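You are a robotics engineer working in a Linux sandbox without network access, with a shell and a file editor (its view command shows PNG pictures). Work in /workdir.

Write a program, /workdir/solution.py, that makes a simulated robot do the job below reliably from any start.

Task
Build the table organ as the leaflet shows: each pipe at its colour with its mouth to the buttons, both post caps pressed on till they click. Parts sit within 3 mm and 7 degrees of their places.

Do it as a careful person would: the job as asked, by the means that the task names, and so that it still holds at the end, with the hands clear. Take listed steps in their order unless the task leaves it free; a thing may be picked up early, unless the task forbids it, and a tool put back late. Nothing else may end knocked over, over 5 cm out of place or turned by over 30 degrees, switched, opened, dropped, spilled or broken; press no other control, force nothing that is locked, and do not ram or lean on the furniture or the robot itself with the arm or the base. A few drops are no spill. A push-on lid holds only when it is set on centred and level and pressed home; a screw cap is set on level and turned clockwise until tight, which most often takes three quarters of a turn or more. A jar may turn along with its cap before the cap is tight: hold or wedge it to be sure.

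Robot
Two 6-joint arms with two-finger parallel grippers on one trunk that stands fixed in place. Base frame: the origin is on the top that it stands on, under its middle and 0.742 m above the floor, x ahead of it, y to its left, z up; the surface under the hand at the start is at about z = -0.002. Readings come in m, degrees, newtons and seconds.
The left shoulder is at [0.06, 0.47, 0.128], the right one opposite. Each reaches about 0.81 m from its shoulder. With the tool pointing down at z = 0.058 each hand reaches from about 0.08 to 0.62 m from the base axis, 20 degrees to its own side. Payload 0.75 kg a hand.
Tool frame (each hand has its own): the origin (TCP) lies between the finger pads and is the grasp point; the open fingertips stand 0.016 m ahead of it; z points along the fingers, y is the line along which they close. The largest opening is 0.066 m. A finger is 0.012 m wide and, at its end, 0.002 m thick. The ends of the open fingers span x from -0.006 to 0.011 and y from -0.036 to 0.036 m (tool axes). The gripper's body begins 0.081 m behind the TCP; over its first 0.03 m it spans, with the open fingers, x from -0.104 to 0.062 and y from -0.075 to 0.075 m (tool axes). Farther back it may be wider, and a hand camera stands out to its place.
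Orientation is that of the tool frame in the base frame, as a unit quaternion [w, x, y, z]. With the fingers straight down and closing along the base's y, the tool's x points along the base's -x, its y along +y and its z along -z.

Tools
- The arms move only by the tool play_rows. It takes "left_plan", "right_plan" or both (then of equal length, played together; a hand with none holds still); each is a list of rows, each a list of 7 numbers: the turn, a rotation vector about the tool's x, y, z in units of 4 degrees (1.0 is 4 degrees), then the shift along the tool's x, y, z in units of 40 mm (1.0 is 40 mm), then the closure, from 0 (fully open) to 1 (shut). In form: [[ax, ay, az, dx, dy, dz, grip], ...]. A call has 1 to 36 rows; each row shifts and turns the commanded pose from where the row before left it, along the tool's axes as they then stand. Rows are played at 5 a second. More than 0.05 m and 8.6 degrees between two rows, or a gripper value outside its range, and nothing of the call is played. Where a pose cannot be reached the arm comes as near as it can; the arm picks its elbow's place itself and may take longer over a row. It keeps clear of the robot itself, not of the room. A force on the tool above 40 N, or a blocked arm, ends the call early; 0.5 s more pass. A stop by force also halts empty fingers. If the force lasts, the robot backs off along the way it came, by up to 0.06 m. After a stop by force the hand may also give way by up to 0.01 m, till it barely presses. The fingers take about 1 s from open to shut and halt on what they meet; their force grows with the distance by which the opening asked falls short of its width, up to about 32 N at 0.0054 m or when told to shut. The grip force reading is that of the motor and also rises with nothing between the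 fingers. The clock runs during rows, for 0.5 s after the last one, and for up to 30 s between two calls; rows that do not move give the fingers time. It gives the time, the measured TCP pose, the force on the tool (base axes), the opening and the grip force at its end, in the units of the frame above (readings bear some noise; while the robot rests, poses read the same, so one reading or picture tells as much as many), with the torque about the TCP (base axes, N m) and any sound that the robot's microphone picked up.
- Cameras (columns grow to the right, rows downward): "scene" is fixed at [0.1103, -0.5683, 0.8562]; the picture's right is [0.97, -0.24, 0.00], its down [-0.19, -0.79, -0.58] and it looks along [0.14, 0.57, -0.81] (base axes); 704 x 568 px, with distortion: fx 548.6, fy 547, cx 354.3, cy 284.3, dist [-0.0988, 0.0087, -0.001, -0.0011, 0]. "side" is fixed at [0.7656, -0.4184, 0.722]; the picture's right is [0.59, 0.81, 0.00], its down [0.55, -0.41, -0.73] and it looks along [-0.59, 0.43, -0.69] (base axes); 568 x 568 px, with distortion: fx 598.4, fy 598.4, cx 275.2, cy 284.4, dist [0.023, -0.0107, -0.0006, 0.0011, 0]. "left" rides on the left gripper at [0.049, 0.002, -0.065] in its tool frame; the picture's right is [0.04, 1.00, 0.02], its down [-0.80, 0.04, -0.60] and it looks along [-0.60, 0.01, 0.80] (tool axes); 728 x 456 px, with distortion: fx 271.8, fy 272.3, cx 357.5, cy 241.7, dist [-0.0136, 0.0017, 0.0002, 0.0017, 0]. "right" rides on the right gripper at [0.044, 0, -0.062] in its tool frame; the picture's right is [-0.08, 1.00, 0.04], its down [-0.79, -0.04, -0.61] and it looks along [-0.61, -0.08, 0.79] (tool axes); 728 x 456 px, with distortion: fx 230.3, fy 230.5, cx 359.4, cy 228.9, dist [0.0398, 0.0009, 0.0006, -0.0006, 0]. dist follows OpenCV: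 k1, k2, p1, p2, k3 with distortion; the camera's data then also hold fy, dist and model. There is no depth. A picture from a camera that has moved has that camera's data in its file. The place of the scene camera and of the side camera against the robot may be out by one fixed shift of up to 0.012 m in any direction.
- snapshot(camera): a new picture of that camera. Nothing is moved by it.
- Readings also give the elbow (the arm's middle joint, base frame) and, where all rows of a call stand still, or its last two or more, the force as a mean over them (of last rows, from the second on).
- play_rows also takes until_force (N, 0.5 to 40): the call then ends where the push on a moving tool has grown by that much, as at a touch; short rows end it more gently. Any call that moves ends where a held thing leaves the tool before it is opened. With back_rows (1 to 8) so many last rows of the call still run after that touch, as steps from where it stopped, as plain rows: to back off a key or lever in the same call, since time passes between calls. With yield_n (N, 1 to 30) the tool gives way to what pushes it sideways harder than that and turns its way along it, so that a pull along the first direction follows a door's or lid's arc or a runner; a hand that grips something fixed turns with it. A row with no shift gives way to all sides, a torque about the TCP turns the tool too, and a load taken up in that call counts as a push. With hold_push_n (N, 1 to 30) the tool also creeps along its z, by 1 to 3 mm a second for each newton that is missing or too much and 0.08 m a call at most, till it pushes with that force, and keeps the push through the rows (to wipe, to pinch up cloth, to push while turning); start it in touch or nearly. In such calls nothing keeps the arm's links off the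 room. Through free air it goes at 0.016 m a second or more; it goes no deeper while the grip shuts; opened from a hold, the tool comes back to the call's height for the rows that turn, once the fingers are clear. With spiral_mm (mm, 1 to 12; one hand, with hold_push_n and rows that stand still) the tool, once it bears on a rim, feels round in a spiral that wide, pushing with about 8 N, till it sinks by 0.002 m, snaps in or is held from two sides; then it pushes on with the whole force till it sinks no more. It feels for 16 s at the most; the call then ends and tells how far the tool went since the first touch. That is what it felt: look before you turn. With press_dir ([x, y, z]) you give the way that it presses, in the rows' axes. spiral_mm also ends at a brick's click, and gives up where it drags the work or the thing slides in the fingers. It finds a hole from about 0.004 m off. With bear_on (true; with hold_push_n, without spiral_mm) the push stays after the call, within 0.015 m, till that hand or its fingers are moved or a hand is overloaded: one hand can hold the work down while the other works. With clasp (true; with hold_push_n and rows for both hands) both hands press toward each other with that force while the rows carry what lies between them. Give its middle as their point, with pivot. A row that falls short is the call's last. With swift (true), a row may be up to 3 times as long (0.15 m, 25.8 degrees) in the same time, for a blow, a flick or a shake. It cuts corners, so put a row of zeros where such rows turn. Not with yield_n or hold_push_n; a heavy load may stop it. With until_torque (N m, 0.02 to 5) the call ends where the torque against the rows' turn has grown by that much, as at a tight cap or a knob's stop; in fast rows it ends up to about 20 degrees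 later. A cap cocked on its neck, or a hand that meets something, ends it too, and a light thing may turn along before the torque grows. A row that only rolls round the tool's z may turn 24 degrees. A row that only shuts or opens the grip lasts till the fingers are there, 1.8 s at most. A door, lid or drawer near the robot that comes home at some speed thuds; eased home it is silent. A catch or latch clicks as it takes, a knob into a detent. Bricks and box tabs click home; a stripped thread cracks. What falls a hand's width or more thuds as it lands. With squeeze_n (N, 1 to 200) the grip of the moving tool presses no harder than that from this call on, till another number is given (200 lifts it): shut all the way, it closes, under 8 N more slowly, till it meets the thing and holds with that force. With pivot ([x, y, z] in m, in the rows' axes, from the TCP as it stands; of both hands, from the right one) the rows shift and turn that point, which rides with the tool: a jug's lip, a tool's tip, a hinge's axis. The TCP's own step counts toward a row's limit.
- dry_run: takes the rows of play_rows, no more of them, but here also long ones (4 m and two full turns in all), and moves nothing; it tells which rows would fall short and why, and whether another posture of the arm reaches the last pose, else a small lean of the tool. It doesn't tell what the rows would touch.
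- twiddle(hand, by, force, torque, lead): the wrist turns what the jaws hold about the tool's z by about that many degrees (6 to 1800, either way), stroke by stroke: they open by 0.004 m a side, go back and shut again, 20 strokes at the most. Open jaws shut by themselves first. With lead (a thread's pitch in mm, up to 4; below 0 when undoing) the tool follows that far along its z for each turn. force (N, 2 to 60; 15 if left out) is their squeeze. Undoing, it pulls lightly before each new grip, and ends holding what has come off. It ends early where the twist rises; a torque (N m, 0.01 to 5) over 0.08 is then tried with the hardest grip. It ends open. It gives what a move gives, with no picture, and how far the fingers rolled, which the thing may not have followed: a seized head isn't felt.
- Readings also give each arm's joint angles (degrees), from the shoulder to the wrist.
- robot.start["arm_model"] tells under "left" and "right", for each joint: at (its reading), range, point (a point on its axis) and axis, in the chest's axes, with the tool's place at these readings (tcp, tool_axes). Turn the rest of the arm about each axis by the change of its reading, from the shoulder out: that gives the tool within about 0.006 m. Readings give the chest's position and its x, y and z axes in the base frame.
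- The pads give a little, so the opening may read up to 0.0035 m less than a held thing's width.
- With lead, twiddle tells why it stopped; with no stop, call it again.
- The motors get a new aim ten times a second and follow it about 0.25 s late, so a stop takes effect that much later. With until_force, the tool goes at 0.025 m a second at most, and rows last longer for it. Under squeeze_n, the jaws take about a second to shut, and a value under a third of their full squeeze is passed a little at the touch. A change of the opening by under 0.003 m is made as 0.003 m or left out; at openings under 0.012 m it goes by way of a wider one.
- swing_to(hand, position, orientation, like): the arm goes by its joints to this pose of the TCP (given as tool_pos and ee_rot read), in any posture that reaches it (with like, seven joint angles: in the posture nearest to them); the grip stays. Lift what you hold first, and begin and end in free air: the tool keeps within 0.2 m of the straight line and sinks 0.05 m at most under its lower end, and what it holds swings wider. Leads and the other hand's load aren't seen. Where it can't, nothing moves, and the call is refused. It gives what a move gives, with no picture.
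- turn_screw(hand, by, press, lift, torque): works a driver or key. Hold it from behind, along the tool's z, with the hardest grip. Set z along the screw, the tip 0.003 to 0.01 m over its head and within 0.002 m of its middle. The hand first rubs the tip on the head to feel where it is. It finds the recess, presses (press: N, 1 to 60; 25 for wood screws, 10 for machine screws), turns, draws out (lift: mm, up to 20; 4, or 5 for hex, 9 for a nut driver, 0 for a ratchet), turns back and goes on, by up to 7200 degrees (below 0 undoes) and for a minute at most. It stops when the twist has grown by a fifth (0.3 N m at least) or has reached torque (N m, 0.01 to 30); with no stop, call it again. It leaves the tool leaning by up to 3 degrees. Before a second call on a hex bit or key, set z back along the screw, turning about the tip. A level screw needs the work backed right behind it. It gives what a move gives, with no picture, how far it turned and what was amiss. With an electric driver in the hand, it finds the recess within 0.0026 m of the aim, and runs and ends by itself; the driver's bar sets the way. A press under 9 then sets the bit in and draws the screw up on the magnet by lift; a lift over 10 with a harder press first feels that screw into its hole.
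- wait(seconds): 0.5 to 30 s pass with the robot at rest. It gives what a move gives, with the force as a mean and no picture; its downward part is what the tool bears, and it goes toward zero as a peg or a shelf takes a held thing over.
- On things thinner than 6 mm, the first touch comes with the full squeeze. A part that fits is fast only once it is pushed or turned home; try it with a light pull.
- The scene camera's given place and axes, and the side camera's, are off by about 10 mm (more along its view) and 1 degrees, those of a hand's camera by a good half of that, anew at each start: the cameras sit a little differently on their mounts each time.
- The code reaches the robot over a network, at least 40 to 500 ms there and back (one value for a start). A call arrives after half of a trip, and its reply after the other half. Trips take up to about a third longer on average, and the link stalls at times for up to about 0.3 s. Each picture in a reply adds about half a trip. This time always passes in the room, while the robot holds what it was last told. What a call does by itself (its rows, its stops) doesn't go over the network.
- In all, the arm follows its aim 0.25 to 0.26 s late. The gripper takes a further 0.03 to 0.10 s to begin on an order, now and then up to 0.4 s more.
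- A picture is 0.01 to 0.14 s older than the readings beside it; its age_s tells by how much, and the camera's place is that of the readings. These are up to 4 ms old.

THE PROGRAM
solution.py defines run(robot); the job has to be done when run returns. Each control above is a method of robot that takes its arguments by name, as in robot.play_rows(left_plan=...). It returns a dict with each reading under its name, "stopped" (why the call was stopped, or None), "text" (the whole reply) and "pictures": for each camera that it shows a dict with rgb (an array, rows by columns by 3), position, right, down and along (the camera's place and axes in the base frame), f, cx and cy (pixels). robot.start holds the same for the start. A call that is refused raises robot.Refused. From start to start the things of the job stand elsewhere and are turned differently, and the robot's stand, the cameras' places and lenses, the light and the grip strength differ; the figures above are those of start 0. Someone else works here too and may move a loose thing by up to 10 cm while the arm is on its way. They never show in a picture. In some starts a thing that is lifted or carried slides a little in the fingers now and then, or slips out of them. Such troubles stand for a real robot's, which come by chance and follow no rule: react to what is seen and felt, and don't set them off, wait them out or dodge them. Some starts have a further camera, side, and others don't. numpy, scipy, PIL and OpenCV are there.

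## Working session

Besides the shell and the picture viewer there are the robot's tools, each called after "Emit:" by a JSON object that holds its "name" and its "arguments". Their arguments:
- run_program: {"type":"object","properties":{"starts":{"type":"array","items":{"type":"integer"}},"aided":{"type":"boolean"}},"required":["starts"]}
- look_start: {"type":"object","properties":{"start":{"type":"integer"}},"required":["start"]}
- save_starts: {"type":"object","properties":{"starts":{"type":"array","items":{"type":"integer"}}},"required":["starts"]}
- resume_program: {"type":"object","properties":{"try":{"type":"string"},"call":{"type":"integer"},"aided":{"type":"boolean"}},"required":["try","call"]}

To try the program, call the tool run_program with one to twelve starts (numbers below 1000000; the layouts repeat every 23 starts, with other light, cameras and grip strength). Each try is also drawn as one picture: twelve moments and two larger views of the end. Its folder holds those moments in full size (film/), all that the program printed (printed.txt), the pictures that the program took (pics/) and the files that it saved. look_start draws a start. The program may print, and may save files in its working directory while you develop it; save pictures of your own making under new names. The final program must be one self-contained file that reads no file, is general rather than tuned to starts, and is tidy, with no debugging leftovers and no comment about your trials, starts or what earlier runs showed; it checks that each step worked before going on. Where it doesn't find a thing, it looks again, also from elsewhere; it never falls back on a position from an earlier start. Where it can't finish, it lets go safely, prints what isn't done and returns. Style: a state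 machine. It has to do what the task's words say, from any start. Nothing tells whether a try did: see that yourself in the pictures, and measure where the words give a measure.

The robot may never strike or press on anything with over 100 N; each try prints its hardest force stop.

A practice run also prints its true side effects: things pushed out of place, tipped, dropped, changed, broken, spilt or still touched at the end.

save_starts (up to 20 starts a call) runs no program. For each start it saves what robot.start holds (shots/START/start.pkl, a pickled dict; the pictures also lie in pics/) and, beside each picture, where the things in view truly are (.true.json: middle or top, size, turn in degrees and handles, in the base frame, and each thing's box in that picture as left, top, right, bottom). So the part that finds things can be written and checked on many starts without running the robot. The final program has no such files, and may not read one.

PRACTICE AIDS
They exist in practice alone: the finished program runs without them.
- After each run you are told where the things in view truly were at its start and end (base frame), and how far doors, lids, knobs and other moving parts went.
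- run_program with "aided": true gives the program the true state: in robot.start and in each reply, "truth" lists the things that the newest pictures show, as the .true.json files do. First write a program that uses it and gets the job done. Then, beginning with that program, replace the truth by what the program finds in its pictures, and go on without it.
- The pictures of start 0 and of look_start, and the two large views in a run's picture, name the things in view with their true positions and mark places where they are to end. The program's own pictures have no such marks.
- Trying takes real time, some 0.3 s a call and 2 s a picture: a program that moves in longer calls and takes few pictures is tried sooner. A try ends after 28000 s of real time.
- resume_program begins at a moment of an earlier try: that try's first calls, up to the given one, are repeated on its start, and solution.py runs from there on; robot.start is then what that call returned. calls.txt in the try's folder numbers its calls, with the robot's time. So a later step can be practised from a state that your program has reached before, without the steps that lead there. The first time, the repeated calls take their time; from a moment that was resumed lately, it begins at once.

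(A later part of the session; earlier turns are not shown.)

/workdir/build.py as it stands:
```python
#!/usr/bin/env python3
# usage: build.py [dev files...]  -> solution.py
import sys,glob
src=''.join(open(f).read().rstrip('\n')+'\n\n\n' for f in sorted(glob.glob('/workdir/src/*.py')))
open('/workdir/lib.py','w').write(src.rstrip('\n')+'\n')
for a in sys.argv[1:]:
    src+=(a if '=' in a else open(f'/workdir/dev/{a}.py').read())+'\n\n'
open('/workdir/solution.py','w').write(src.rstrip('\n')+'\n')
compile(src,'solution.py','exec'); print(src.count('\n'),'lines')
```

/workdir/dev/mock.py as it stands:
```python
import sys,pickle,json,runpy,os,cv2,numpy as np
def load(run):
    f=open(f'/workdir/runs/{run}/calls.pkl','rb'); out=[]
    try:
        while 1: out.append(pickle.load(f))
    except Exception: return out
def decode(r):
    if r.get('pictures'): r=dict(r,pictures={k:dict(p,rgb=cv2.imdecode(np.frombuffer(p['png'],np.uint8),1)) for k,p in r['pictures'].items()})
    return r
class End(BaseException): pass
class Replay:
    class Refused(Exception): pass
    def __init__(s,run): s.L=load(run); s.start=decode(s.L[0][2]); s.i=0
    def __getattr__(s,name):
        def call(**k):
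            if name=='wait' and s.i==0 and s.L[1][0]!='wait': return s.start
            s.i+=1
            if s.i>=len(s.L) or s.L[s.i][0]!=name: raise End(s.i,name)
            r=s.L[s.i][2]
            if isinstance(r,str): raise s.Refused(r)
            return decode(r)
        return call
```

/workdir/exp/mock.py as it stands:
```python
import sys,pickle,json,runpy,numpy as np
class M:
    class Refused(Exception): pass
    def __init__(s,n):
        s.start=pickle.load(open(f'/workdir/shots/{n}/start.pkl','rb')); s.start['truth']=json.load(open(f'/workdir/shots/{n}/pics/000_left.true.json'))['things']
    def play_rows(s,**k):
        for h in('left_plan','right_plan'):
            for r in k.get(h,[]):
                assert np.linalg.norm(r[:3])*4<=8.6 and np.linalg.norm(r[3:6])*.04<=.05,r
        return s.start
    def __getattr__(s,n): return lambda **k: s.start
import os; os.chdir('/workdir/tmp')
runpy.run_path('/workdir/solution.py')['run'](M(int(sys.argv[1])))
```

Emit:
{"name": "run_program", "arguments": {"starts": [12,13,14,16,17,18], "aided": true}}

```text
start 12: the program ran to its end; ended at 4501 s after 2433 calls; force stops 0; side effects: organ pipe yellow is still touched; picture: runs/020_start12/film.png
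truly, at the start (base frame, m): pipe rack middle [0.269, 0.016, 0.013], turned 89.0 degrees; red tipped pipe middle [0.459, -0.336, 0.091], turned 88.0 degrees; organ button middle [0.36, 0.22, 0.019], turned 37.0 degrees; orange tipped pipe middle [0.466, 0.376, 0.082], turned 89.0 degrees; organ button middle [0.36, 0.273, 0.019], turned -91.0 degrees; yellow tipped pipe middle [0.46, -0.284, 0.076], turned -96.0 degrees; organ button middle [0.318, 0.344, 0.019], turned -71.0 degrees; green tipped pipe middle [0.465, 0.324, 0.072], turned -96.0 degrees; organ button middle [0.388, 0.408, 0.019], turned 59.0 degrees; teal tipped pipe middle [0.461, -0.18, 0.065], turned 89.0 degrees; organ button middle [0.338, -0.144, 0.019], turned 12.0 degrees; blue tipped pipe middle [0.465, 0.272, 0.06], turned 89.0 degrees; organ button middle [0.356, -0.231, 0.019], turned -54.0 degrees; purple tipped pipe middle [0.464, 0.219, 0.055], turned 89.0 degrees; organ button middle [0.337, -0.284, 0.019], turned -26.0 degrees; white tipped pipe middle [0.46, -0.232, 0.052], turned 174.0 degrees
truly, at the end (base frame, m): pipe rack middle [0.46, 0.027, 0.101], turned 83.0 degrees; red tipped pipe middle [0.472, 0.123, 0.123], turned -97.0 degrees; organ button middle [0.395, 0.05, 0.047], turned 150.0 degrees; orange tipped pipe middle [0.468, 0.095, 0.114], turned -97.0 degrees; organ button middle [0.402, 0.104, 0.047], turned 4.0 degrees; yellow tipped pipe middle [0.466, 0.068, 0.107], turned -97.0 degrees; organ button middle [0.399, 0.077, 0.047], turned -48.0 degrees; green tipped pipe middle [0.249, 0.023, 0.011], turned 129.0 degrees; organ button middle [0.389, 0.409, 0.019], turned 59.0 degrees; teal tipped pipe middle [0.458, 0.014, 0.096], turned -97.0 degrees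; organ button middle [0.405, 0.131, 0.047], turned 23.0 degrees; blue tipped pipe middle [0.454, -0.013, 0.091], turned -97.0 degrees; organ button middle [0.388, -0.005, 0.047], turned -164.0 degrees; purple tipped pipe middle [0.451, -0.041, 0.086], turned -97.0 degrees; organ button middle [0.392, 0.022, 0.047], turned -152.0 degrees; white tipped pipe middle [0.448, -0.068, 0.083], turned -97.0 degrees
out at its seat
Setback: the white button could not be made out at its seat
Setback: the white button could not be made out at its seat
Setback: the white button could not be made out at its seat
Setback: the white button could not be made out at its seat
Setback: the white button was not seen in its place
Setback: the white button cannot be taken where it is
Setback: the white button cannot be taken where it is
Setback: the white button cannot be taken where it is
Setback: the white button does not sit in its place
Setback: the white button was not seen in its place
Setback: the white button could not be made out at its seat
Setback: the white button could not be made out at its seat
Setback: the white button could not be made out at its seat
Setback: the white button did not go in
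Setback: the white button could not be made out at its seat
Setback: the white button did not go in
Setback: the white button could not be made out at its seat
Setback: the white button could not be made out at its seat
Setback: the white button could not be made out at its seat
Setback: the green pipe does not sit as it should
Setback: the green pipe could not be made out at its seat
Setback: the green pipe could not be made out at its seat
Setback: the green pipe could not be made out at its seat
Setback: the green pipe could not be made out at its seat
Setback: the green pipe could not be made out at its seat
Setback: the green pipe could not be made out at its seat
Setback: the green pipe was not seen in its place
Setback: the green pipe did not go in
Setback: the green pipe could not be made out at its seat
Setback: the green pipe could not be made out at its seat
Setback: the green pipe could not be made out at its seat
Setback: the green pipe could not be made out at its seat
Setback: the green pipe could not be made out at its seat
Setback: the green pipe was not seen in its place
Setback: the green pipe was not seen in its place
Setback: the green pipe did not go in
Setback: the green pipe could not be made out at its seat
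Setback: the green pipe could not be made out at its seat
Setback: the orange pipe does not sit as it should
Setback: the fingers missed the orange pipe
ttr(self.robot, control)(**arguments)
                 ~~~~~~~~~~~~~~~~~~~~~~~~~~~~^^^^^^^^^^^^^
  File "solution.py", line 2284, in call
    if Rec.t>globals().get('TMAX',1e9): raise RuntimeError('time up')
                                        ^^^^^^^^^^^^^^^^^^^^^^^^^^^^^
RuntimeError: time up

start 13: the program ran to its end; ended at 4502 s after 2118 calls; force stops 0; side effects: organ key5 is still touched; organ pipe orange was dropped, not set down; picture: runs/020_start13/film.png
truly, at the start (base frame, m): pipe rack middle [0.267, 0.023, 0.017], turned 92.0 degrees; red tipped pipe middle [0.45, -0.279, 0.095], turned -89.0 degrees; organ button middle [0.399, 0.198, 0.023], turned 95.0 degrees; orange tipped pipe middle [0.449, -0.226, 0.086], turned -5.0 degrees; organ button middle [0.321, 0.267, 0.023], turned -42.0 degrees; yellow tipped pipe middle [0.45, -0.331, 0.079], turned -83.0 degrees; organ button middle [0.372, 0.282, 0.023], turned 147.0 degrees; green tipped pipe middle [0.445, 0.226, 0.076], turned 91.0 degrees; organ button middle [0.388, 0.405, 0.023], turned -28.0 degrees; teal tipped pipe middle [0.449, -0.174, 0.069], turned -95.0 degrees; organ button middle [0.348, -0.152, 0.023], turned 0.0 degrees; blue tipped pipe middle [0.444, 0.33, 0.064], turned 0.0 degrees; organ button middle [0.373, -0.266, 0.023], turned -31.0 degrees; purple tipped pipe middle [0.444, 0.383, 0.059], turned 4.0 degrees; organ button middle [0.416, -0.31, 0.023], turned -54.0 degrees; white tipped pipe middle [0.445, 0.278, 0.056], turned 180.0 degrees
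truly, at the end (base frame, m): pipe rack middle [0.414, 0.024, 0.105], turned 90.0 degrees; red tipped pipe middle [0.414, 0.121, 0.127], turned -90.0 degrees; organ button middle [0.348, 0.094, 0.051], turned -175.0 degrees; orange tipped pipe middle [0.456, -0.134, 0.015], turned -89.0 degrees; organ button middle [0.348, 0.121, 0.051], turned -170.0 degrees; yellow tipped pipe middle [0.414, 0.066, 0.111], turned -90.0 degrees; organ button middle [0.347, 0.039, 0.051], turned -77.0 degrees; green tipped pipe middle [0.414, 0.039, 0.107], turned -90.0 degrees; organ button middle [0.348, 0.066, 0.051], turned -88.0 degrees; teal tipped pipe middle [0.414, 0.011, 0.1], turned -90.0 degrees; organ button middle [0.337, -0.043, 0.068], turned -136.0 degrees; blue tipped pipe middle [0.414, -0.017, 0.095], turned -90.0 degrees; organ button middle [0.348, 0.011, 0.051], turned 79.0 degrees; purple tipped pipe middle [0.414, -0.044, 0.09], turned -90.0 degrees; organ button middle [0.417, -0.311, 0.023], turned -54.0 degrees; white tipped pipe middle [0.415, -0.072, 0.087], turned -90.0 degrees
Setback: the left arm was stopped: the held thing left the tool
Setback: the right arm was stopped: the held thing left the tool
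Setback: the orange pipe was not seen in its place
Setback: the orange pipe cannot be taken where it is
Setback: the orange pipe cannot be taken where it is
Setback: the orange pipe cannot be taken where it is
Setback: the orange pipe cannot be taken where it is
Setback: the orange pipe cannot be taken where it is
Setback: the orange pipe cannot be taken where it is
Setback: the orange pipe cannot be taken where it is
Setback: the orange pipe cannot be taken where it is
Setback: the left arm was stopped: the held thing left the tool
Setback: the left arm was stopped: the held thing left the tool
Setback: the left arm was stopped: the held thing left the tool
Setback: the white button was not seen in its place
Setback: the white button was not seen in its place
Setback: the white button was not seen in its place
Setback: the white button was not seen in its place
Setback: the white button was not seen in its place
Setback: the white button was not seen in its place
Setback: the white button was not seen in its place
Setback: the white button does not sit in its place
Setback: the white button could not be made out at its seat
Setback: the white button could not be made out at its seat
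Setback: the white button has shifted in the fingers
Setback: the white button has shifted in the fingers
Setback: the white button did not go in
Setback: the white button did not go in
Setback: the white button did not go in
Setback: the white button did not go in
Setback: the white button did not go in
Setback: the white button has shifted in the fingers
Setback: the white button did not go in
Setback: the white button did not go in
Setback: the white button has shifted in the fingers
Setback: the white button did not go in
ttr(self.robot, control)(**arguments)
                 ~~~~~~~~~~~~~~~~~~~~~~~~~~~~^^^^^^^^^^^^^
  File "solution.py", line 2284, in call
    if Rec.t>globals().get('TMAX',1e9): raise RuntimeError('time up')
                                        ^^^^^^^^^^^^^^^^^^^^^^^^^^^^^
RuntimeError: time up

start 14: the program ran to its end; ended at 4502 s after 2492 calls; force stops 0; side effects: organ pipe green was dropped, not set down; picture: runs/020_start14/film.png
truly, at the start (base frame, m): pipe rack middle [0.246, 0.002, 0.019], turned 88.0 degrees; red tipped pipe middle [0.409, -0.263, 0.097], turned 85.0 degrees; organ button middle [0.376, 0.196, 0.025], turned -47.0 degrees; orange tipped pipe middle [0.4, -0.368, 0.088], turned 85.0 degrees; organ button middle [0.414, 0.221, 0.025], turned 159.0 degrees; yellow tipped pipe middle [0.464, 0.348, 0.081], turned -1.0 degrees; organ button middle [0.403, 0.274, 0.025], turned -167.0 degrees; green tipped pipe middle [0.405, -0.315, 0.077], turned 85.0 degrees; organ button middle [0.406, 0.369, 0.025], turned -46.0 degrees; teal tipped pipe middle [0.459, 0.295, 0.071], turned 85.0 degrees; organ button middle [0.382, -0.223, 0.025], turned 163.0 degrees; blue tipped pipe middle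 [0.45, 0.19, 0.065], turned 88.0 degrees; organ button middle [0.325, -0.27, 0.025], turned -174.0 degrees; purple tipped pipe middle [0.414, -0.21, 0.06], turned 178.0 degrees; organ button middle [0.38, -0.279, 0.025], turned 65.0 degrees; white tipped pipe middle [0.455, 0.243, 0.058], turned -89.0 degrees
truly, at the end (base frame, m): pipe rack middle [0.44, 0.02, 0.107], turned 81.0 degrees; red tipped pipe middle [0.308, -0.005, 0.016], turned 177.0 degrees; organ button middle [0.377, 0.196, 0.025], turned -47.0 degrees; orange tipped pipe middle [0.205, -0.12, 0.016], turned 14.0 degrees; organ button middle [0.416, 0.221, 0.025], turned 160.0 degrees; yellow tipped pipe middle [0.245, 0.0, 0.024], turned -2.0 degrees; organ button middle [0.404, 0.275, 0.025], turned -167.0 degrees; green tipped pipe middle [0.554, 0.028, 0.067], turned -96.0 degrees; organ button middle [0.407, 0.369, 0.025], turned -46.0 degrees; teal tipped pipe middle [0.261, 0.145, 0.016], turned 130.0 degrees; organ button middle [0.383, -0.222, 0.025], turned 163.0 degrees; blue tipped pipe middle [0.312, -0.15, 0.016], turned -73.0 degrees; organ button middle [0.327, -0.27, 0.025], turned -174.0 degrees; purple tipped pipe middle [0.416, -0.21, 0.06], turned 178.0 degrees; organ button middle [0.381, -0.279, 0.025], turned 65.0 degrees; white tipped pipe middle [0.456, 0.243, 0.058], turned -89.0 degrees
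t
Setback: the yellow pipe could not be made out at its seat
Setback: the yellow pipe could not be made out at its seat
Setback: the yellow pipe could not be made out at its seat
Setback: the orange pipe has shifted in the fingers
Setback: the orange pipe could not be made out at its seat
Setback: the orange pipe could not be made out at its seat
Setback: the orange pipe was not seen in its place
Setback: the orange pipe could not be made out at its seat
Setback: the orange pipe could not be made out at its seat
Setback: the orange pipe could not be made out at its seat
Setback: the orange pipe was not seen in its place
Setback: the orange pipe did not go in
Setback: the orange pipe could not be made out at its seat
Setback: the red pipe could not be made out at its seat
Setback: the red pipe could not be made out at its seat
Setback: the red pipe could not be made out at its seat
Setback: the red pipe was not seen in its place
Setback: the red pipe could not be made out at its seat
Setback: the red pipe could not be made out at its seat
Setback: the red pipe could not be made out at its seat
Setback: the red pipe was not seen in its place
Setback: the red pipe cannot be taken where it is
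Setback: the red pipe cannot be taken where it is
Setback: the red pipe cannot be taken where it is
Setback: the red pipe cannot be taken where it is
Setback: the red pipe cannot be taken where it is
Setback: the teal pipe could not be made out at its seat
Setback: the teal pipe could not be made out at its seat
Setback: the teal pipe could not be made out at its seat
Setback: the teal pipe was not seen in its place
Setback: the teal pipe could not be made out at its seat
Setback: the teal pipe could not be made out at its seat
Setback: the teal pipe did not go in
Setback: the teal pipe was not seen in its place
Setback: the teal pipe could not be made out at its seat
Setback: the teal pipe could not be made out at its seat
Setback: the teal pipe did not go in
Setback: the blue pipe could not be made out at its seat
Setback: the blue pipe could not be made out at its seat
Setback: the blue pipe could not be made out at its seat
Setback: the blue pipe was not seen in its place
ttr(self.robot, control)(**arguments)
                 ~~~~~~~~~~~~~~~~~~~~~~~~~~~~^^^^^^^^^^^^^
  File "solution.py", line 2284, in call
    if Rec.t>globals().get('TMAX',1e9): raise RuntimeError('time up')
                                        ^^^^^^^^^^^^^^^^^^^^^^^^^^^^^
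RuntimeError: time up

start 16: the program ran to its end; ended at 2032 s after 1139 calls; force stops 0; side effects: none; picture: runs/020_start16/film.png
truly, at the start (base frame, m): pipe rack middle [0.235, -0.024, 0.013], turned 94.0 degrees; red tipped pipe middle [0.462, -0.262, 0.093], turned -79.0 degrees; organ button middle [0.323, 0.175, 0.019], turned -157.0 degrees; orange tipped pipe middle [0.375, 0.197, 0.084], turned -75.0 degrees; organ button middle [0.237, 0.192, 0.019], turned -112.0 degrees; yellow tipped pipe middle [0.354, 0.303, 0.077], turned -84.0 degrees; organ button middle [0.283, 0.274, 0.019], turned 151.0 degrees; green tipped pipe middle [0.482, -0.368, 0.073], turned 101.0 degrees; organ button middle [0.281, 0.323, 0.019], turned -153.0 degrees; teal tipped pipe middle [0.472, -0.315, 0.066], turned 106.0 degrees; organ button middle [0.346, -0.229, 0.019], turned -47.0 degrees; blue tipped pipe middle [0.344, 0.357, 0.061], turned 101.0 degrees; organ button middle [0.319, -0.262, 0.019], turned 84.0 degrees; purple tipped pipe middle [0.364, 0.25, 0.055], turned 12.0 degrees; organ button middle [0.402, -0.352, 0.019], turned 60.0 degrees; white tipped pipe middle [0.452, -0.209, 0.053], turned 101.0 degrees
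truly, at the end (base frame, m): pipe rack middle [0.38, -0.011, 0.103], turned 101.0 degrees; red tipped pipe middle [0.361, 0.088, 0.126], turned -79.0 degrees; organ button middle [0.294, 0.075, 0.048], turned -163.0 degrees; orange tipped pipe middle [0.367, 0.059, 0.117], turned -79.0 degrees; organ button middle [0.31, -0.01, 0.048], turned -127.0 degrees; yellow tipped pipe middle [0.372, 0.032, 0.11], turned -79.0 degrees; organ button middle [0.304, 0.019, 0.048], turned 61.0 degrees; green tipped pipe middle [0.377, 0.003, 0.105], turned -79.0 degrees; organ button middle [0.299, 0.046, 0.048], turned 116.0 degrees; teal tipped pipe middle [0.382, -0.024, 0.099], turned -79.0 degrees; organ button middle [0.32, -0.066, 0.048], turned -164.0 degrees; blue tipped pipe middle [0.388, -0.053, 0.093], turned -79.0 degrees; organ button middle [0.315, -0.038, 0.048], turned -52.0 degrees; purple tipped pipe middle [0.393, -0.081, 0.088], turned -79.0 degrees; organ button middle [0.33, -0.122, 0.048], turned 151.0 degrees; white tipped pipe middle [0.399, -0.108, 0.085], turned -79.0 degrees
Setback: the left arm was stopped: the held thing left the tool
Setback: the left arm was stopped: the held thing left the tool
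Setback: the green pipe has shifted in the fingers
Setback: the right arm was stopped: the held thing left the tool
Setback: the blue pipe was not seen in its place
Setback: the blue pipe cannot be taken where it is
Setback: the left arm was stopped: the held thing left the tool
Setback: the right arm was stopped: the held thing left the tool
The organ is built.

start 17: the program ran to its end; ended at 4345 s after 2518 calls; force stops 0; side effects: none; picture: runs/020_start17/film.png
truly, at the start (base frame, m): pipe rack middle [0.227, -0.028, 0.014], turned 99.0 degrees; red tipped pipe middle [0.473, -0.311, 0.096], turned 99.0 degrees; organ button middle [0.347, 0.171, 0.021], turned -71.0 degrees; orange tipped pipe middle [0.481, -0.365, 0.086], turned 99.0 degrees; organ button middle [0.311, 0.249, 0.021], turned -31.0 degrees; yellow tipped pipe middle [0.392, 0.209, 0.079], turned -75.0 degrees; organ button middle [0.229, 0.28, 0.021], turned -89.0 degrees; green tipped pipe middle [0.366, 0.371, 0.075], turned -75.0 degrees; organ button middle [0.302, 0.354, 0.021], turned 24.0 degrees; teal tipped pipe middle [0.456, -0.203, 0.068], turned 105.0 degrees; organ button middle [0.43, -0.173, 0.021], turned -134.0 degrees; blue tipped pipe middle [0.464, -0.257, 0.063], turned -177.0 degrees; organ button middle [0.4, -0.24, 0.021], turned 175.0 degrees; purple tipped pipe middle [0.383, 0.263, 0.057], turned 15.0 degrees; organ button middle [0.405, -0.33, 0.021], turned -48.0 degrees; white tipped pipe middle [0.375, 0.317, 0.055], turned 99.0 degrees
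truly, at the end (base frame, m): pipe rack middle [0.394, 0.021, 0.105], turned 91.0 degrees; red tipped pipe middle [0.392, 0.122, 0.128], turned -89.0 degrees; organ button middle [0.232, -0.023, 0.011], turned 50.0 degrees; orange tipped pipe middle [0.393, 0.093, 0.119], turned -89.0 degrees; organ button middle [0.324, 0.034, 0.049], turned 148.0 degrees; yellow tipped pipe middle [0.393, 0.065, 0.112], turned -89.0 degrees; organ button middle [0.323, 0.092, 0.049], turned 170.0 degrees; green tipped pipe middle [0.394, 0.036, 0.108], turned -89.0 degrees; organ button middle [0.313, -0.219, 0.011], turned 44.0 degrees; teal tipped pipe middle [0.395, 0.007, 0.101], turned -89.0 degrees; organ button middle [0.291, -0.247, 0.011], turned 17.0 degrees; blue tipped pipe middle [0.396, -0.022, 0.096], turned -89.0 degrees; organ button middle [0.214, 0.122, 0.011], turned 144.0 degrees; purple tipped pipe middle [0.396, -0.051, 0.09], turned -89.0 degrees; organ button middle [0.131, -0.046, 0.003], turned -97.0 degrees; white tipped pipe middle [0.396, -0.08, 0.087], turned -89.0 degrees
aken where it is
Setback: the white button cannot be taken where it is
Setback: the white button cannot be taken where it is
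Setback: the white button cannot be taken where it is
Setback: the white button cannot be taken where it is
Setback: the white button cannot be taken where it is
Setback: the white button cannot be taken where it is
Setback: the white button cannot be taken where it is
Setback: the white button cannot be taken where it is
Setback: the white button cannot be taken where it is
Setback: the white button cannot be taken where it is
Setback: the white button cannot be taken where it is
Setback: the white button cannot be taken where it is
Setback: the left arm did not follow
Setback: the left arm did not follow
Setback: the left arm did not follow
Setback: the left arm did not follow
Setback: the left arm did not follow
Setback: the left arm did not follow
Setback: the left arm did not follow
Setback: the left arm did not follow
Setback: the left arm did not follow
Setback: the left arm did not follow
Setback: the left arm did not follow
Setback: the left arm did not follow
Setback: the left arm did not follow
Setback: the left arm did not follow
Setback: the left arm did not follow
Setback: the left arm did not follow
Setback: the left arm did not follow
Setback: the left arm did not follow
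Setback: the left arm did not follow
Setback: the left arm did not follow
Setback: the left arm did not follow
Setback: the left arm did not follow
Setback: the left arm did not follow
Setback: the left arm did not follow
Setback: the left arm did not follow
Setback: the left arm did not follow
Setback: the left arm did not follow
Setback: the left arm did not follow
Setback: the left arm did not follow
Setback: the left arm did not follow
Setback: the left arm did not follow
Setback: the left arm did not follow
Setback: the left arm did not follow
Setback: the left arm did not follow
Setback: the left arm did not follow
Setback: the left arm did not follow
Setback: the left arm did not follow
Setback: the left arm did not follow
Setback: the left arm did not follow
Setback: the left arm did not follow
Setback: the left arm did not follow
Setback: the left arm did not follow
Setback: the left arm did not follow
Setback: the left arm did not follow
Setback: the left arm did not follow
Setback: the left arm did not follow
Setback: the left arm did not follow
Setback: the left arm did not follow
Not done: button 1, button 5, button 6, button 7, button 8

start 18: the program ran to its end; ended at 4504 s after 1957 calls; force stops 0; side effects: organ key2 is still touched; picture: runs/020_start18/film.png
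truly, at the start (base frame, m): pipe rack middle [0.237, -0.029, 0.013], turned 92.0 degrees; red tipped pipe middle [0.43, -0.218, 0.09], turned -82.0 degrees; organ button middle [0.356, 0.173, 0.019], turned -8.0 degrees; orange tipped pipe middle [0.416, 0.174, 0.081], turned -90.0 degrees; organ button middle [0.29, 0.224, 0.019], turned -66.0 degrees; yellow tipped pipe middle [0.432, -0.269, 0.074], turned 92.0 degrees; organ button middle [0.357, 0.246, 0.019], turned 112.0 degrees; green tipped pipe middle [0.435, -0.371, 0.07], turned 92.0 degrees; organ button middle [0.336, 0.341, 0.019], turned -87.0 degrees; teal tipped pipe middle [0.412, 0.276, 0.064], turned 94.0 degrees; organ button middle [0.327, -0.221, 0.019], turned 152.0 degrees; blue tipped pipe middle [0.411, 0.328, 0.059], turned 93.0 degrees; organ button middle [0.392, -0.246, 0.019], turned 178.0 degrees; purple tipped pipe middle [0.414, 0.225, 0.054], turned 92.0 degrees; organ button middle [0.313, -0.316, 0.019], turned 32.0 degrees; white tipped pipe middle [0.434, -0.32, 0.051], turned 92.0 degrees
truly, at the end (base frame, m): pipe rack middle [0.389, -0.023, 0.099], turned 92.0 degrees; red tipped pipe middle [0.385, 0.072, 0.12], turned -88.0 degrees; organ button middle [0.321, 0.042, 0.046], turned -68.0 degrees; orange tipped pipe middle [0.386, 0.045, 0.112], turned -88.0 degrees; organ button middle [0.267, 0.071, 0.056], turned 48.0 degrees; yellow tipped pipe middle [0.387, 0.018, 0.105], turned -88.0 degrees; organ button middle [0.323, -0.011, 0.046], turned 67.0 degrees; green tipped pipe middle [0.388, -0.009, 0.101], turned -88.0 degrees; organ button middle [0.322, 0.015, 0.046], turned 17.0 degrees; teal tipped pipe middle [0.389, -0.036, 0.095], turned -88.0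 degrees; organ button middle [0.328, -0.221, 0.019], turned 152.0 degrees; blue tipped pipe middle [0.39, -0.063, 0.09], turned -87.0 degrees; organ button middle [0.392, -0.246, 0.019], turned 178.0 degrees; purple tipped pipe middle [0.391, -0.09, 0.084], turned -88.0 degrees; organ button middle [0.314, -0.316, 0.019], turned 32.0 degrees; white tipped pipe middle [0.393, -0.117, 0.082], turned -88.0 degrees
e right arm did not follow
Setback: the right arm did not follow
Setback: the right arm did not follow
Setback: the right arm did not follow
Setback: the right arm did not follow
Setback: no free way for the right arm
Setback: no free way for the right arm
Setback: no free way for the right arm
Setback: the white button was not found
Setback: no free way for the right arm
Setback: the white button cannot be taken where it is
Setback: the white button cannot be taken where it is
Setback: the white button was not found
Setback: the white button was not found
Setback: the white button was not found
Setback: no free way for the right arm
Setback: the white button was not found
Setback: the white button cannot be taken where it is
Setback: no free way back for the right arm
Setback: the white button cannot be taken where it is
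Setback: the white button cannot be taken where it is
Setback: the white button cannot be taken where it is
Setback: the white button cannot be taken where it is
Setback: the white button cannot be taken where it is
Setback: no free way for the right arm
Setback: the white button cannot be taken where it is
Setback: no free way back for the right arm
Setback: no free way back for the right arm
Setback: no free way back for the right arm
Setback: no free way back for the right arm
Setback: no free way back for the right arm
Setback: no free way back for the right arm
Setback: no free way back for the right arm
Setback: no free way back for the right arm
Setback: no free way back for the right arm
Setback: no free way back for the right arm
Setback: no free way back for the right arm
Setback: no free way back for the right arm
Setback: no free way back for the right arm
Setback: no free way back for the right arm
Setback: no free way back for the right arm
Setback: no free way back for the right arm
Setback: no free way back for the right arm
Setback: no free way back for the right arm
Setback: no free way back for the right arm
Setback: no free way back for the right arm
Setback: no free way back for the right arm
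Setback: no free way back for the right arm
Setback: no free way back for the right arm
Setback: no free way back for the right arm
.robot.snapshot(camera=camera)["pictures"][camera]
           ~~~~~~~~~~~~~~~~~~~^^^^^^^^^^^^^^^
  File "solution.py", line 2284, in call
    if Rec.t>globals().get('TMAX',1e9): raise RuntimeError('time up')
                                        ^^^^^^^^^^^^^^^^^^^^^^^^^^^^^
RuntimeError: time up
```

```bash
cd /workdir && for s in 12 13 14 17 18; do ./sb 020_start$s | grep -v "held thing left" | sed 's/SETBACK//; s/  */ /g' | awk '{k=$0; sub(/^[0-9]+/,"",k); if(k!=p) print; p=k}' | sort -s -n -k1,1 | head -14; done
```

```text
== 020_start12 2434 4500.6 cpu 298.52 
if RuntimeError('time up')
RuntimeError: 
164 DROP brass cap at [-206.6 222.75 -1.54] [-0.99 -0.12 -0.06]
289 DROP green pipe at [ -1. 15.56 157.62] [-0. -0.01 1. ]
362 pick the yellow pipe was not seen in its place
388 pick no free way for the right arm
401 pick the yellow pipe was not seen in its place
413 pick no free way for the right arm
426 pick the yellow pipe was not seen in its place
481 DROP orange pipe at [ 37.16 372.55 166.09] [ 0. -0.01 1. ]
825 DROP white button at [-65.81 44.02 146.97] [ 0.06 -0.11 0.99]
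868 DROP white button at [-67.68 16.42 31.99] [-0.01 0.01 1. ]
908 lower the white button could not be made out at its seat
== 020_start13 2119 4501.6 cpu 436.69 
if RuntimeError('time up')
RuntimeError: 
169 DROP brass cap at [ 0.1 136.88 85.04] [-0.01 -0. 1. ]
342 DROP orange pipe at [ -19.55 -179.08 209.38] [ 0.45 -0. 0.89]
448 chain no way was found to bring the orange pipe to its seat
452 pick the orange pipe was not seen in its place
574 chain no way was found to bring the orange pipe to its seat
574 pick the orange pipe cannot be taken where it is
654 chain no way was found to bring the orange pipe to its seat
654 pick the orange pipe cannot be taken where it is
663 chain no way was found to bring the orange pipe to its seat
663 pick the orange pipe cannot be taken where it is
729 chain no way was found to bring the orange pipe to its seat
== 020_start14 2493 4501.7 cpu 407.32 
if RuntimeError('time up')
RuntimeError: 
171 DROP brass cap at [ -0.27 136.72 88.49] [-0. 0. 1.]
277 chain no way was found to bring the brass cap to its seat
277 pick the brass cap cannot be taken where it is
283 chain no way was found to bring the brass cap to its seat
283 pick the brass cap cannot be taken where it is
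291 chain no way was found to bring the brass cap to its seat
291 pick the brass cap cannot be taken where it is
297 chain no way was found to bring the brass cap to its seat
297 pick the brass cap cannot be taken where it is
303 chain no way was found to bring the brass cap to its seat
303 pick the brass cap cannot be taken where it is
== 020_start17 2518 4344.7 cpu 404.83 Not done: button 1, button 5, button 6, button 7, button 8
168 DROP brass cap at [ 0.82 137.8 91.56] [ 0. -0. 1.]
381 pick the orange pipe was not seen in its place
427 DROP orange pipe at [ -0.3 71.81 135.01] [-0. -0.01 1. ]
458 lower the orange pipe could not be made out at its seat
519 DROP red pipe at [ 1.19 102.96 150.08] [ 0. -0.01 1. ]
736 lower the white pipe has shifted in the fingers
773 DROP white button at [-69.39 12.17 159.68] [ 0. -0.01 1. ]
839 DROP white button at [-72.13 44.32 42.64] [-0.04 0.01 1. ]
891 chain no way was found to bring the white button to its seat
934 pick the white button cannot be taken where it is
975 chain no way was found to bring the white button to its seat
975 pick the white button cannot be taken where it is
981 chain no way was found to bring the white button to its seat
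== 020_start18 1958 4503.8 cpu 1343.30 
if RuntimeError('time up')
RuntimeError: 
151 chain no way was found to bring the brass cap to its seat
171 DROP brass cap at [ 0.94 137.21 92.93] [0. 0. 1.]
264 chain no way was found to bring the brass cap to its seat
453 DROP red pipe at [ 0.2 101.31 108.45] [-0. -0. 1.]
548 DROP blue pipe at [ 40.62 374.94 27.75] [ 0. -0.01 1. ]
714 DROP white button at [-70.6 13.04 34.58] [-0.01 0.01 1. ]
841 chain no way was found to bring the white button to its seat
893 DROP white button at [-69.9 100.62 16.74] [-0. 0. 1.]
910 chain no way was found to bring the white button to its seat
910 pick the white button cannot be taken where it is
918 chain no way was found to bring the white button to its seat
```

```bash
cd /workdir && ./lg 020_start12 289 430 "travel|  sight|TEXT|  line|mouth|STOPPED.*sank" | head -70; cat dev/shift.py; ls runs/020_start12/film | head -20
```

```text
289 p84 DROP green pipe at [-1. 15.5 157.6] [-0. -0.0 1.]
291 p84 SETBACK play the left arm was stopped: the held thing left the tool
291 p84 STATE recover green pipe cpu 48
297 p86 board [0.3 0.6 0. 0. 0. 0.0]
297 p86 STATE find green pipe cpu 48
304 p88 spot green pipe True [-1. 20. -4.] [0.0 -0.1 0.9] [0. 0. 0. 0.]
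307 p89 confirm True [-0.3 0.2 0.9] [-0.4 1.2 0.1] [-3.0 19.7 -3.0]
307 p89 STATE pick green pipe cpu 49
322 p93 chain l(h102 p65 a-0)
326 p94 confirm True [0.5 0.1 2.6] [-0.7 -0.5 -0.6] [-1.6 19.0 -0.3]
329 p94 grip l 18.00
330 p94 STATE plan green pipe cpu 51
331 p95 chain l(h103 p65 a0)
331 p95 STATE present green pipe cpu 51
334 p96 measure left FAILED
337 p97 measure r [-3.7 -0.6 47.2 1.3 -0.2 -0.0] d [-0.0 -0.0 -0.0] doubt 1.11
337 p97 STATE lower green pipe cpu 52
339 p98 measure left FAILED
340 p99 measure r [-0.0 -0.8 12.1 0.2 0.3 0.2] d [-0. -0.0 0.0] doubt 1.28
345 p99 feel moved [-0.1 -1.2 -38.0] False
346 p100 measure own [1.7 0.4 -39.1 -1.5 -0.4 0.2] d [0.0 0. -0.0] doubt 1.26
347 p101 measure r [0.8 0.3 -39.3 -1.3 -0.5 -0.3] d [-0.8 -1.7 0.0] doubt 0.45
352 p101 feel moved [0.4 1.0 -8.3] False
353 p102 measure own [0.5 0.4 -49.7 0.3 0.5 0.9] d [-0. -0.0 0.] doubt 1.58
354 p103 measure r [-1.1 0.1 -49.6 1.7 0.3 0.0] d [0.4 4.3 0.3] doubt 1.08
354 p103 STATE release green pipe cpu 53
358 p105 board [-0.3 0.4 0. 0. 0. 0.1]
358 p105 measure l [-0.6 -0.7 -49.2 0.7 0.4 0.2] d [0.0 0. -0.0] doubt 1.31
358 p105 measure r [-0.5 -1.1 -49.4 0.4 0.2 -3.3] d [-1.1 -3.0 1.6] doubt 0.54
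358 p105 STATE pick yellow pipe cpu 53
358 p105 chain r(h132 p65 a90)
362 p106 confirm False [0. 0. 0.] [0. 0. 0.] [35.1 -318.2 -47.8]
362 p106 SETBACK pick the yellow pipe was not seen in its place
362 p106 STATE recover yellow pipe cpu 54
368 p108 board [0.6 -0.1 0. 0. 0. 0.1]
372 p109 confirm True [0.6 -2.4 -0.1] [0.3 -0.5 0.5] [36.6 -320.2 -47.9]
372 p109 STATE pick yellow pipe cpu 55
372 p109 chain r(h132 p65 a90)
376 p110 confirm False [0. 0. 0.] [0. 0. 0.] [36.6 -320.2 -47.9]
376 p110 SETBACK pick the yellow pipe was not seen in its place
376 p110 STATE recover yellow pipe cpu 55
381 p112 board [0.2 -0.4 0. 0. 0. -0.0]
385 p113 confirm True [0.8 1.3 -0.2] [-1.3 1.2 -0.5] [35.7 -320.6 -48.2]
385 p113 STATE pick yellow pipe cpu 56
385 p113 chain r(h132 p65 a90)
388 p113 SETBACK pick no free way for the right arm
388 p113 STATE recover yellow pipe cpu 59
393 p115 board [0.5 0.5 0. 0. 0. -0.1]
397 p116 confirm True [-1.1 -2.8 -0.0] [1.7 -1. 0.3] [35.9 -321.2 -48.2]
397 p116 STATE pick yellow pipe cpu 59
397 p116 chain r(h132 p65 a90)
401 p117 confirm False [0. 0. 0.] [0. 0. 0.] [35.9 -321.2 -48.2]
401 p117 SETBACK pick the yellow pipe was not seen in its place
401 p117 STATE recover yellow pipe cpu 60
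406 p119 board [-0.4 -0.3 0. 0. 0. 0.0]
410 p120 confirm True [1.5 2.6 0.0] [-1.6 0.9 -0.3] [36.2 -320.7 -48.1]
410 p120 STATE pick yellow pipe cpu 61
410 p120 chain r(h132 p65 a90)
413 p120 SETBACK pick no free way for the right arm
413 p120 STATE recover yellow pipe cpu 63
418 p122 board [0.5 0.2 0. 0. 0. -0.0]
422 p123 confirm True [-1.8 -2.3 -0.2] [0.7 -0.8 0.3] [35.4 -322.2 -48.5]
422 p123 STATE pick yellow pipe cpu 64
422 p123 chain r(h132 p65 a90)
426 p124 confirm False [0. 0. 0.] [0. 0. 0.] [35.4 -322.2 -48.5]
426 p124 SETBACK pick the yellow pipe was not seen in its place
426 p124 STATE recover yellow pipe cpu 65
from vf import *
for run in sys.argv[1:]:
    L=loadall(f'/workdir/runs/{run}/calls.pkl'); last=None; out=[]; log=[l.split() for l in open(f'/workdir/runs/{run}/log.txt')]
    states=[(int(w[0]),' '.join(w[4:-2])) for w in log if len(w)>4 and w[3]=='STATE']; n0=min(n for n,s in states if 'cap' in s)
    for n,(name,k,r) in enumerate(L):
        if n>n0 and name=='snapshot' and isinstance(r,dict) and r.get('truth'):
            t=[t for t in r['truth'] if 'rack' in t['name']]
            if t:
                v=np.r_[1e3*np.array(t[0]['centre'][:2]),t[0]['yaw']]
                if last is not None and (norm((v-last[1])[:2])>1.1): out.append('%d-%d %s %s'%(last[0],n,[s for m,s in states if m<n][-1],(v-last[1]).round(1)))
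                if last is None: first=v
                last=(n,v)
    print(run,(last[1]-first).round(1),'; '.join(out))
00_0s.png
01_92s.png
02_219s.png
03_441s.png
04_854s.png
05_1186s.png
06_1469s.png
07_2015s.png
08_2773s.png
09_3435s.png
10_4028s.png
11_4501s.png
```

```bash
cd /workdir && python3 build.py >/dev/null; cat dev/tools.py; cat mont.py
```

```text
import sys,os; sys.path[:0]=['/workdir','/workdir/dev']
os.environ['OPENBLAS_NUM_THREADS']='1'
from lib import *
import lib,pickle,time
from mock import *
from mont import mont
np.set_printoptions(precision=2,suppress=True,linewidth=220)
def getcal(c): return (c.scene.chest,c.scene.scale,[(a.offsets,a.mount_error) for a in c.arms])
def setcal(c,v):
    c.scene.chest,c.scene.scale=v[:2]
    for a,o in zip(c.arms,v[2]): a.offsets,a.mount_error=o
class Run:
    def __init__(s,run):
        s.run=run; r=Replay(run); s.c=Crew(r); s.L=r.L; s.truth=r.start.get('truth'); s.shots=[]; st=r.start
        for i,(n,k,rep) in enumerate(r.L):
            if isinstance(rep,str): continue
            if 'left_tool_pos' in rep: st=rep
            if n=='snapshot': s.shots.append((st,k['camera'],rep,i))
        f=f'/workdir/runs/{run}/cal.pkl'
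        if os.path.exists(f): setcal(s.c,pickle.load(open(f,'rb')))
    def view(s,p):
        st,cam,rep,i=s.shots[p-1]; s.c.link.state=st
        v=View(s.c.arms[cam=='right'],decode(rep)['pictures'][cam],s.c.scene); v.p=p; return v
    def savecal(s): pickle.dump(getcal(s.c),open(f'/workdir/runs/{s.run}/cal.pkl','wb'))
def draw(view,items,half=None,size=360,centre=None):
    P=[]
    for shape,f,screens in items:
        p,_=shape.edges(f,view.eye); P.append(view.project(p[view.shows(p,screens)]))
    A=P[0] if P else []
    if half and centre is None: centre=view.project(carry(items[0][1],Z*(25 if items[0][0].length>60 else 8)))
    if centre is None: centre=(A.min(0)+A.max(0))/2 if len(A) else np.array([364,228])
    if half is None: half=np.ptp(A,axis=0).max()/2+12 if len(A) else 300
    z=size/(2*half); M=np.array([[z,0,size/2-z*centre[0]],[0,z,size/2-z*centre[1]]])
    I=cv2.warpAffine(np.ascontiguousarray(view.rgb[...,::-1]),M,(size,size),flags=cv2.INTER_CUBIC); I=(255*(I/255.)**.75).astype(np.uint8)
    for k,p in enumerate(P):
        for q in p*z+M[:,2]: cv2.circle(I,tuple((q*8).round().astype(int)),6,[(0,255,0),(255,255,0),(255,0,255)][k%3],-1,cv2.LINE_AA,3)
    return I
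def truthparts(r,truth=None):
    sc=r.c.scene; out=[]; kit=kit_parts(sc.scale)
    for t in truth or r.truth:
        n=t['name'].split()[0]; kind='pipe' if n in PIPES else 'rack' if 'rack' in t['name'] else 'button' if 'button' in t['name'] else 'cap' if 'cap' in t['name'] else None
        if not kind: continue
        p=next(p for p in kit if p.kind==kind and p.place is None and (kind!='pipe' or p.colour==n))
        p.place=pose(1e3*np.array(t['centre']),spin_z((t['yaw']+90)*DEG))@pose(-p.shape.middle); p.tilt=t['tilt']; out.append(p)
    return out
def sideview(v,frame,half,zs,s,ppm=8):
    """picture laid on the plane through the frame's z axis that faces the camera"""
    e=carry(inverse(frame),v.eye); a=unit(np.cross(Z,e)); us=np.arange(-half,half+1e-6,1/ppm); ws=np.arange(zs[1],zs[0]-1e-6,-1/ppm)
    P=carry(frame,s*(ws[:,None,None]*Z+us[None,:,None]*a)); I=cv2.remap(np.ascontiguousarray(v.rgb[...,::-1]),v.project(P).astype(np.float32),None,cv2.INTER_CUBIC); I=(255*(I/255.)**.7).astype(np.uint8)
    for z in range(int(zs[0])//5*5,int(zs[1]),5): y=int((zs[1]-z)*ppm); cv2.line(I,(0,y),(8,y),(0,255,255)); cv2.putText(I,str(z),(9,y+4),0,.35,(0,255,255))
    for u in range(-int(half)//5*5,int(half)+1,5): x=int((u+half)*ppm); cv2.line(I,(x,0),(x,8),(0,255,255))
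    cv2.putText(I,'el%d d%d'%(np.arcsin(unit(e-Z*np.mean(zs))[2])/DEG,norm(e-Z*np.mean(zs))),(30,24),0,.45,(0,255,255)); return I
import sys,cv2,numpy as np
def mont(files,out,cols,w=None,labels=None):
    ims=[cv2.imread(f) if isinstance(f,str) else f for f in files]
    if w: ims=[cv2.resize(i,(w,int(i.shape[0]*w/i.shape[1])),interpolation=cv2.INTER_AREA if w<i.shape[1] else cv2.INTER_CUBIC) for i in ims]
    H=max(i.shape[0] for i in ims);W=max(i.shape[1] for i in ims)
    rows=(len(ims)+cols-1)//cols
    M=np.zeros((rows*H,cols*W,3),np.uint8)
    for k,i in enumerate(ims):
        r,c=divmod(k,cols);M[r*H:r*H+i.shape[0],c*W:c*W+i.shape[1]]=i
        if labels: cv2.putText(M,str(labels[k]),(c*W+4,r*H+16),0,0.5,(0,255,255),1)
    cv2.imwrite(out,M)
if __name__=='__main__':
    mont(sys.argv[4:],sys.argv[1],int(sys.argv[2]),int(sys.argv[3]) or None,[f.split('/')[-1][:-4] if not f.startswith('shots') else f.split('/')[1] for f in sys.argv[4:]])
```

```bash
cd /workdir && sed -i 's/\[:2\])>1.1)/[:2])>3.5)/' dev/shift.py && ./py dev/shift.py 020_start{12,13,14,16,17,18} | cut -c1-900
```

```text
020_start12 [7. 3. 2.] 1903-1908 plan green pipe [12. -4.  4.]
020_start13 [-3.  0.  0.] 
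020_start14 [41. 27. -4.] 242-248 recover left cap [25. 33. -4.]; 872-874 lower green pipe [-5. -2.  0.]; 882-885 recover green pipe [7. 2. 0.]; 893-895 lower green pipe [-8. -3.  0.]; 896-906 recover green pipe [8. 3. 0.]; 1261-1267 lower yellow pipe [-7. -4.  0.]; 1268-1271 recover yellow pipe [7. 3. 0.]; 2176-2182 lower teal pipe [-4. -2.  2.]; 2354-2359 plan blue pipe [ 9. -3. -4.]
020_start16 [-1.  1.  0.] 
020_start17 [ 3. 23. -8.] 1011-1022 recover button 1 [ 3. 23. -8.]
020_start18 [-1.  1.  0.] 
```

```bash
cd /workdir && ./lg 020_start14 168 280 "  sight|TEXT|mouth|STOPPED.*sank|STATE|board" | grep -v "travel.*err \[-\?[0-2]\.. -\?[0-2]\.. -\?[0-3]\..\]" | head -70
```

```text
168 p53 measure r [0.9 -1.0 12.3 0.8 0.8 14.9] d [-0.1 -0.1 0.0] doubt 0.34
169 p53 line l 7 err(tool) [-1.1 0.0 1.1 0.2 -0.3 -0.1]
170 p53 line l 2 err(tool) [0.3 -0.1 -0.1 0.0 0.0 -0.1]
171 p53 DROP brass cap at [-0.2 136.7 88.4] [-0. 0. 1.]
173 p53 SETBACK play the left arm was stopped: the held thing left the tool
176 p53 STOPPED play_rows stopped in row 3 (left hand): the held thing left the tool; the commanded pose is now the measured one
176 p53 SETBACK play the left arm was stopped: stopped in row 3 (left hand): the held thing left the tool; the commanded pose is now the measured one
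180 p53 line l 25 err(tool) [0.2 -1.2 -0.1 -0.0 0.1 -0.1]
189 p57 spot brass cap False NO
194 p58 spot brass cap False [58. 533. -33.] [-0.9 0.1 0.0] 
197 p59 confirm False [0. 0. 0.] [0. 0. 0.] [58.3 533.1 -32.9]
200 p60 confirm False [0. 0. 0.] [0. 0. 0.] [58.3 533.1 -32.9]
203 p61 spot brass cap False [58. 569. -38.] [-0.9 0.0 -0.1] 
206 p62 confirm False [0. 0. 0.] [0. 0. 0.] [57.7 569.1 -37.5]
209 p63 confirm False [0. 0. 0.] [0. 0. 0.] [57.7 569.1 -37.5]
212 p64 spot brass cap False NO
215 p65 spot brass cap False NO
218 p66 spot brass cap False NO
220 p66 travel l 2 [-11. 13. 71. -10. 110. -7.] err [0. -0.8 0.6]
221 p67 spot brass cap False NO
224 p68 spot brass cap False NO
227 p69 spot brass cap False NO
230 p70 spot brass cap False [5. 134. 80.] [-0.7 0.6 0.0] 
233 p71 confirm True [-0.1 -2.8 -4.7] [6.6 5.8 37.3] [6.7 138.3 73.3]
233 p71 chain l(h10 p15 a-0)
237 p72 confirm True [0.9 -0.6 -1.9] [-1.0 1.3 -6.4] [7.7 136.4 71.0]
238 p72 line l 19 err(tool) [-1.0 -0.9 0.4 0.2 0.0 0.1]
239 p72 line l 11 err(tool) [-1.1 -1.7 -0.1 0.1 -0.0 0.1]
240 p72 grip l 16.40
241 p72 line l 35 err(tool) [-17.1 0.8 4.4 0.1 -1.9 1.6]
242 p73 chain l(h13 p10 a-0)
243 p73 STOPPED play_rows stopped in row 5 (left hand): the held thing left the tool; the commanded pose is now the measured one
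243 p73 SETBACK play the left arm was stopped: stopped in row 5 (left hand): the held thing left the tool; the commanded pose is now the measured one
247 p73 line l 25 err(tool) [0.8 0.3 -0.5 -0.2 0.1 0.0]
255 p76 travel l 2 [-50. 26. 55. 11. 97. 71.] err [-0.2 0.7 1.]
256 p77 spot brass cap False [2. 104. 76.] [-0.9 0.2 0.0] 
259 p78 confirm False [0. 0. 0.] [0. 0. 0.] [2.3 103.6 75.9]
262 p79 confirm False [0. 0. 0.] [0. 0. 0.] [2.3 103.6 75.9]
265 p80 spot brass cap False [55. 180. -33.] [-0.6 -0.7 -0.0] 
268 p81 confirm False [0. 0. 0.] [0. 0. 0.] [54.9 180.4 -33.4]
271 p82 confirm False [0. 0. 0.] [0. 0. 0.] [54.9 180.4 -33.4]
274 p83 spot brass cap False [-24. 73. 14.] [0.1 0.9 0.1] 
277 p84 confirm True [5.3 -1.4 -10.3] [-11.2 1.2 3.6] [-17.2 71.3 5.5]
277 p84 SETBACK chain no way was found to bring the brass cap to its seat
277 p84 SETBACK chain no way was found to bring the brass cap to its seat
277 p84 SETBACK chain no way was found to bring the brass cap to its seat
277 p84 SETBACK pick the brass cap cannot be taken where it is
```

```bash
cd /workdir && F="travel|  sight|TEXT|  line|mouth|STOPPED.*sank|board|STATE (recover|plan|present)"; ./lg 020_start12 866 960 "$F" | head -40; echo; ./lg 020_start17 1000 1030 "  sight|TEXT|mouth|STOPPED.*sank" | head -24
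```

```text
866 p248 measure own [3.4 1.2 12.8 0.1 0.0 -59.8] d [0.0 0. -0.0] doubt 0.68
867 p249 measure r [2.9 1.1 13.2 -0.4 0.5 -59.8] d [-0.5 -2.5 0.5] doubt 0.46
868 p249 DROP white button at [-67.6 16.4 31.9] [-0.0 0.0 1.]
870 p249 SETBACK play the left arm was stopped: the held thing left the tool
876 p251 STATE find button 4 cpu 102
883 p253 spot white button True [-50. 8. -15.] [0.0 -0.0 1.] 
889 p254 confirm True [0.0 0.7 -7.9] [1.1 -2.9 -0.2] [-49.4 9.1 -22.9]
889 p254 STATE pick button 4 cpu 103
889 p254 chain l(h29 p30 a-0)
893 p255 confirm True [2.4 0.0 -1.5] [-1.6 2.4 0.1] [-47.6 8.6 -24.5]
896 p255 grip l 15.60
898 p256 chain l(h31 p30 a0)
901 p257 measure own [-0.2 -0.3 23.7 -1.1 0.6 -0.2] d [0.0 -0.0 -0.0] doubt 0.81
905 p258 measure right FAILED
905 p258 STATE lower button 4 cpu 106
907 p259 measure left FAILED
908 p260 measure right FAILED
908 p260 SETBACK lower the white button could not be made out at its seat
912 p263 chain l(h31 p33 a0)
915 p264 measure own [-0.3 -0.6 25.1 0.7 0.2 0.1] d [-0.0 -0. 0.0] doubt 0.73
918 p265 measure right FAILED
918 p265 STATE lower button 4 cpu 107
920 p266 measure left FAILED
921 p267 measure right FAILED
921 p267 SETBACK lower the white button could not be made out at its seat
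925 p270 measure left FAILED
925 p270 chain l(h31 p34 a0)
928 p271 measure own [0.6 -0.4 23.5 -1.7 1.4 -0.0] d [0.0 -0.0 -0.0] doubt 0.79
931 p272 measure r [-0.5 -0.4 24.1 -2.1 1.3 -0.0] d [-0.2 -0.1 -0.0] doubt 0.32
931 p272 STATE lower button 4 cpu 109
933 p273 measure left FAILED
934 p274 measure r [6.1 -2.5 8.1 -1.8 2.7 0.0] d [0.1 -0.9 0.1] doubt 1.51
939 p274 feel moved [-4.6 -5.3 -21.7] False
940 p275 measure left FAILED
941 p276 measure right FAILED
941 p276 SETBACK lower the white button could not be made out at its seat
945 p278 STATE put_aside button 4 cpu 111
945 p278 STATE lay_down button 4 cpu 111
951 p278 STATE pick button 4 cpu 111
951 p278 chain l(h29 p30 a-120)

1002 p306 board [-0. 0.0 0. 0. 0. 0.0]
1004 p306 travel l 2 [-81. 46. 57. 53. 97. 118.] err [-0.8 0.0 -0.7]
1005 p307 confirm True [-1.7 -0.7 1.8] [-0.6 0.2 0.0] [-19.8 45.6 38.2]
1005 p307 STATE pick button 1 cpu 128
1005 p307 SETBACK chain no way was found to bring the white button to its seat
1005 p307 SETBACK chain no way was found to bring the white button to its seat
1005 p307 chain r(h31 p135 a30) resting l(h31 p-45 a-150)
1008 p307 travel l 3 [-28. -30. 114. -4. 83. 17.] err [0.0 0.1 -0.2]
1010 p307 travel r 3 [74. 34. 78. -49. 55. -94.] err [-1.0 0.3 -0.1]
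1011 p308 confirm True [1.4 0.9 -0.5] [0.6 -0.6 -0.] [-18.5 46.1 37.7]
1012 p308 line r 25 err(tool) [2.2 -0.4 -1.1 0.1 0.2 0.1]
1013 p308 line r 16 err(tool) [0.9 -0.8 -1.6 0.3 0.1 0.0]
1014 p308 grip r 16.40
1015 p308 SETBACK line the right arm did not follow
1015 p308 STATE recover button 1 cpu 130
1018 p308 SETBACK line the right arm did not follow
1018 p308 STATE recover button 1 cpu 130
1021 p308 line r 80 err(tool) [-3.0 -2.1 2.4 0.0 -0.0 -0.4]
1023 p310 STATE plan button 1 cpu 130
1024 p311 chain r(h29 p134 a30) resting r(h31 p-45 a-150)
1024 p311 STATE lay_down button 1 cpu 131
1027 p311 travel r 4 [67. 32. 88. -21. 99. 153.] err [0.3 0.6 0.8]
1028 p311 line r 27 err(tool) [-0. -0.1 0.9 -0.1 0.2 -0.0]
1029 p311 line r 10 err(tool) [-1.6 -0.7 -0.5 0.2 -0.5 -0.3]
```

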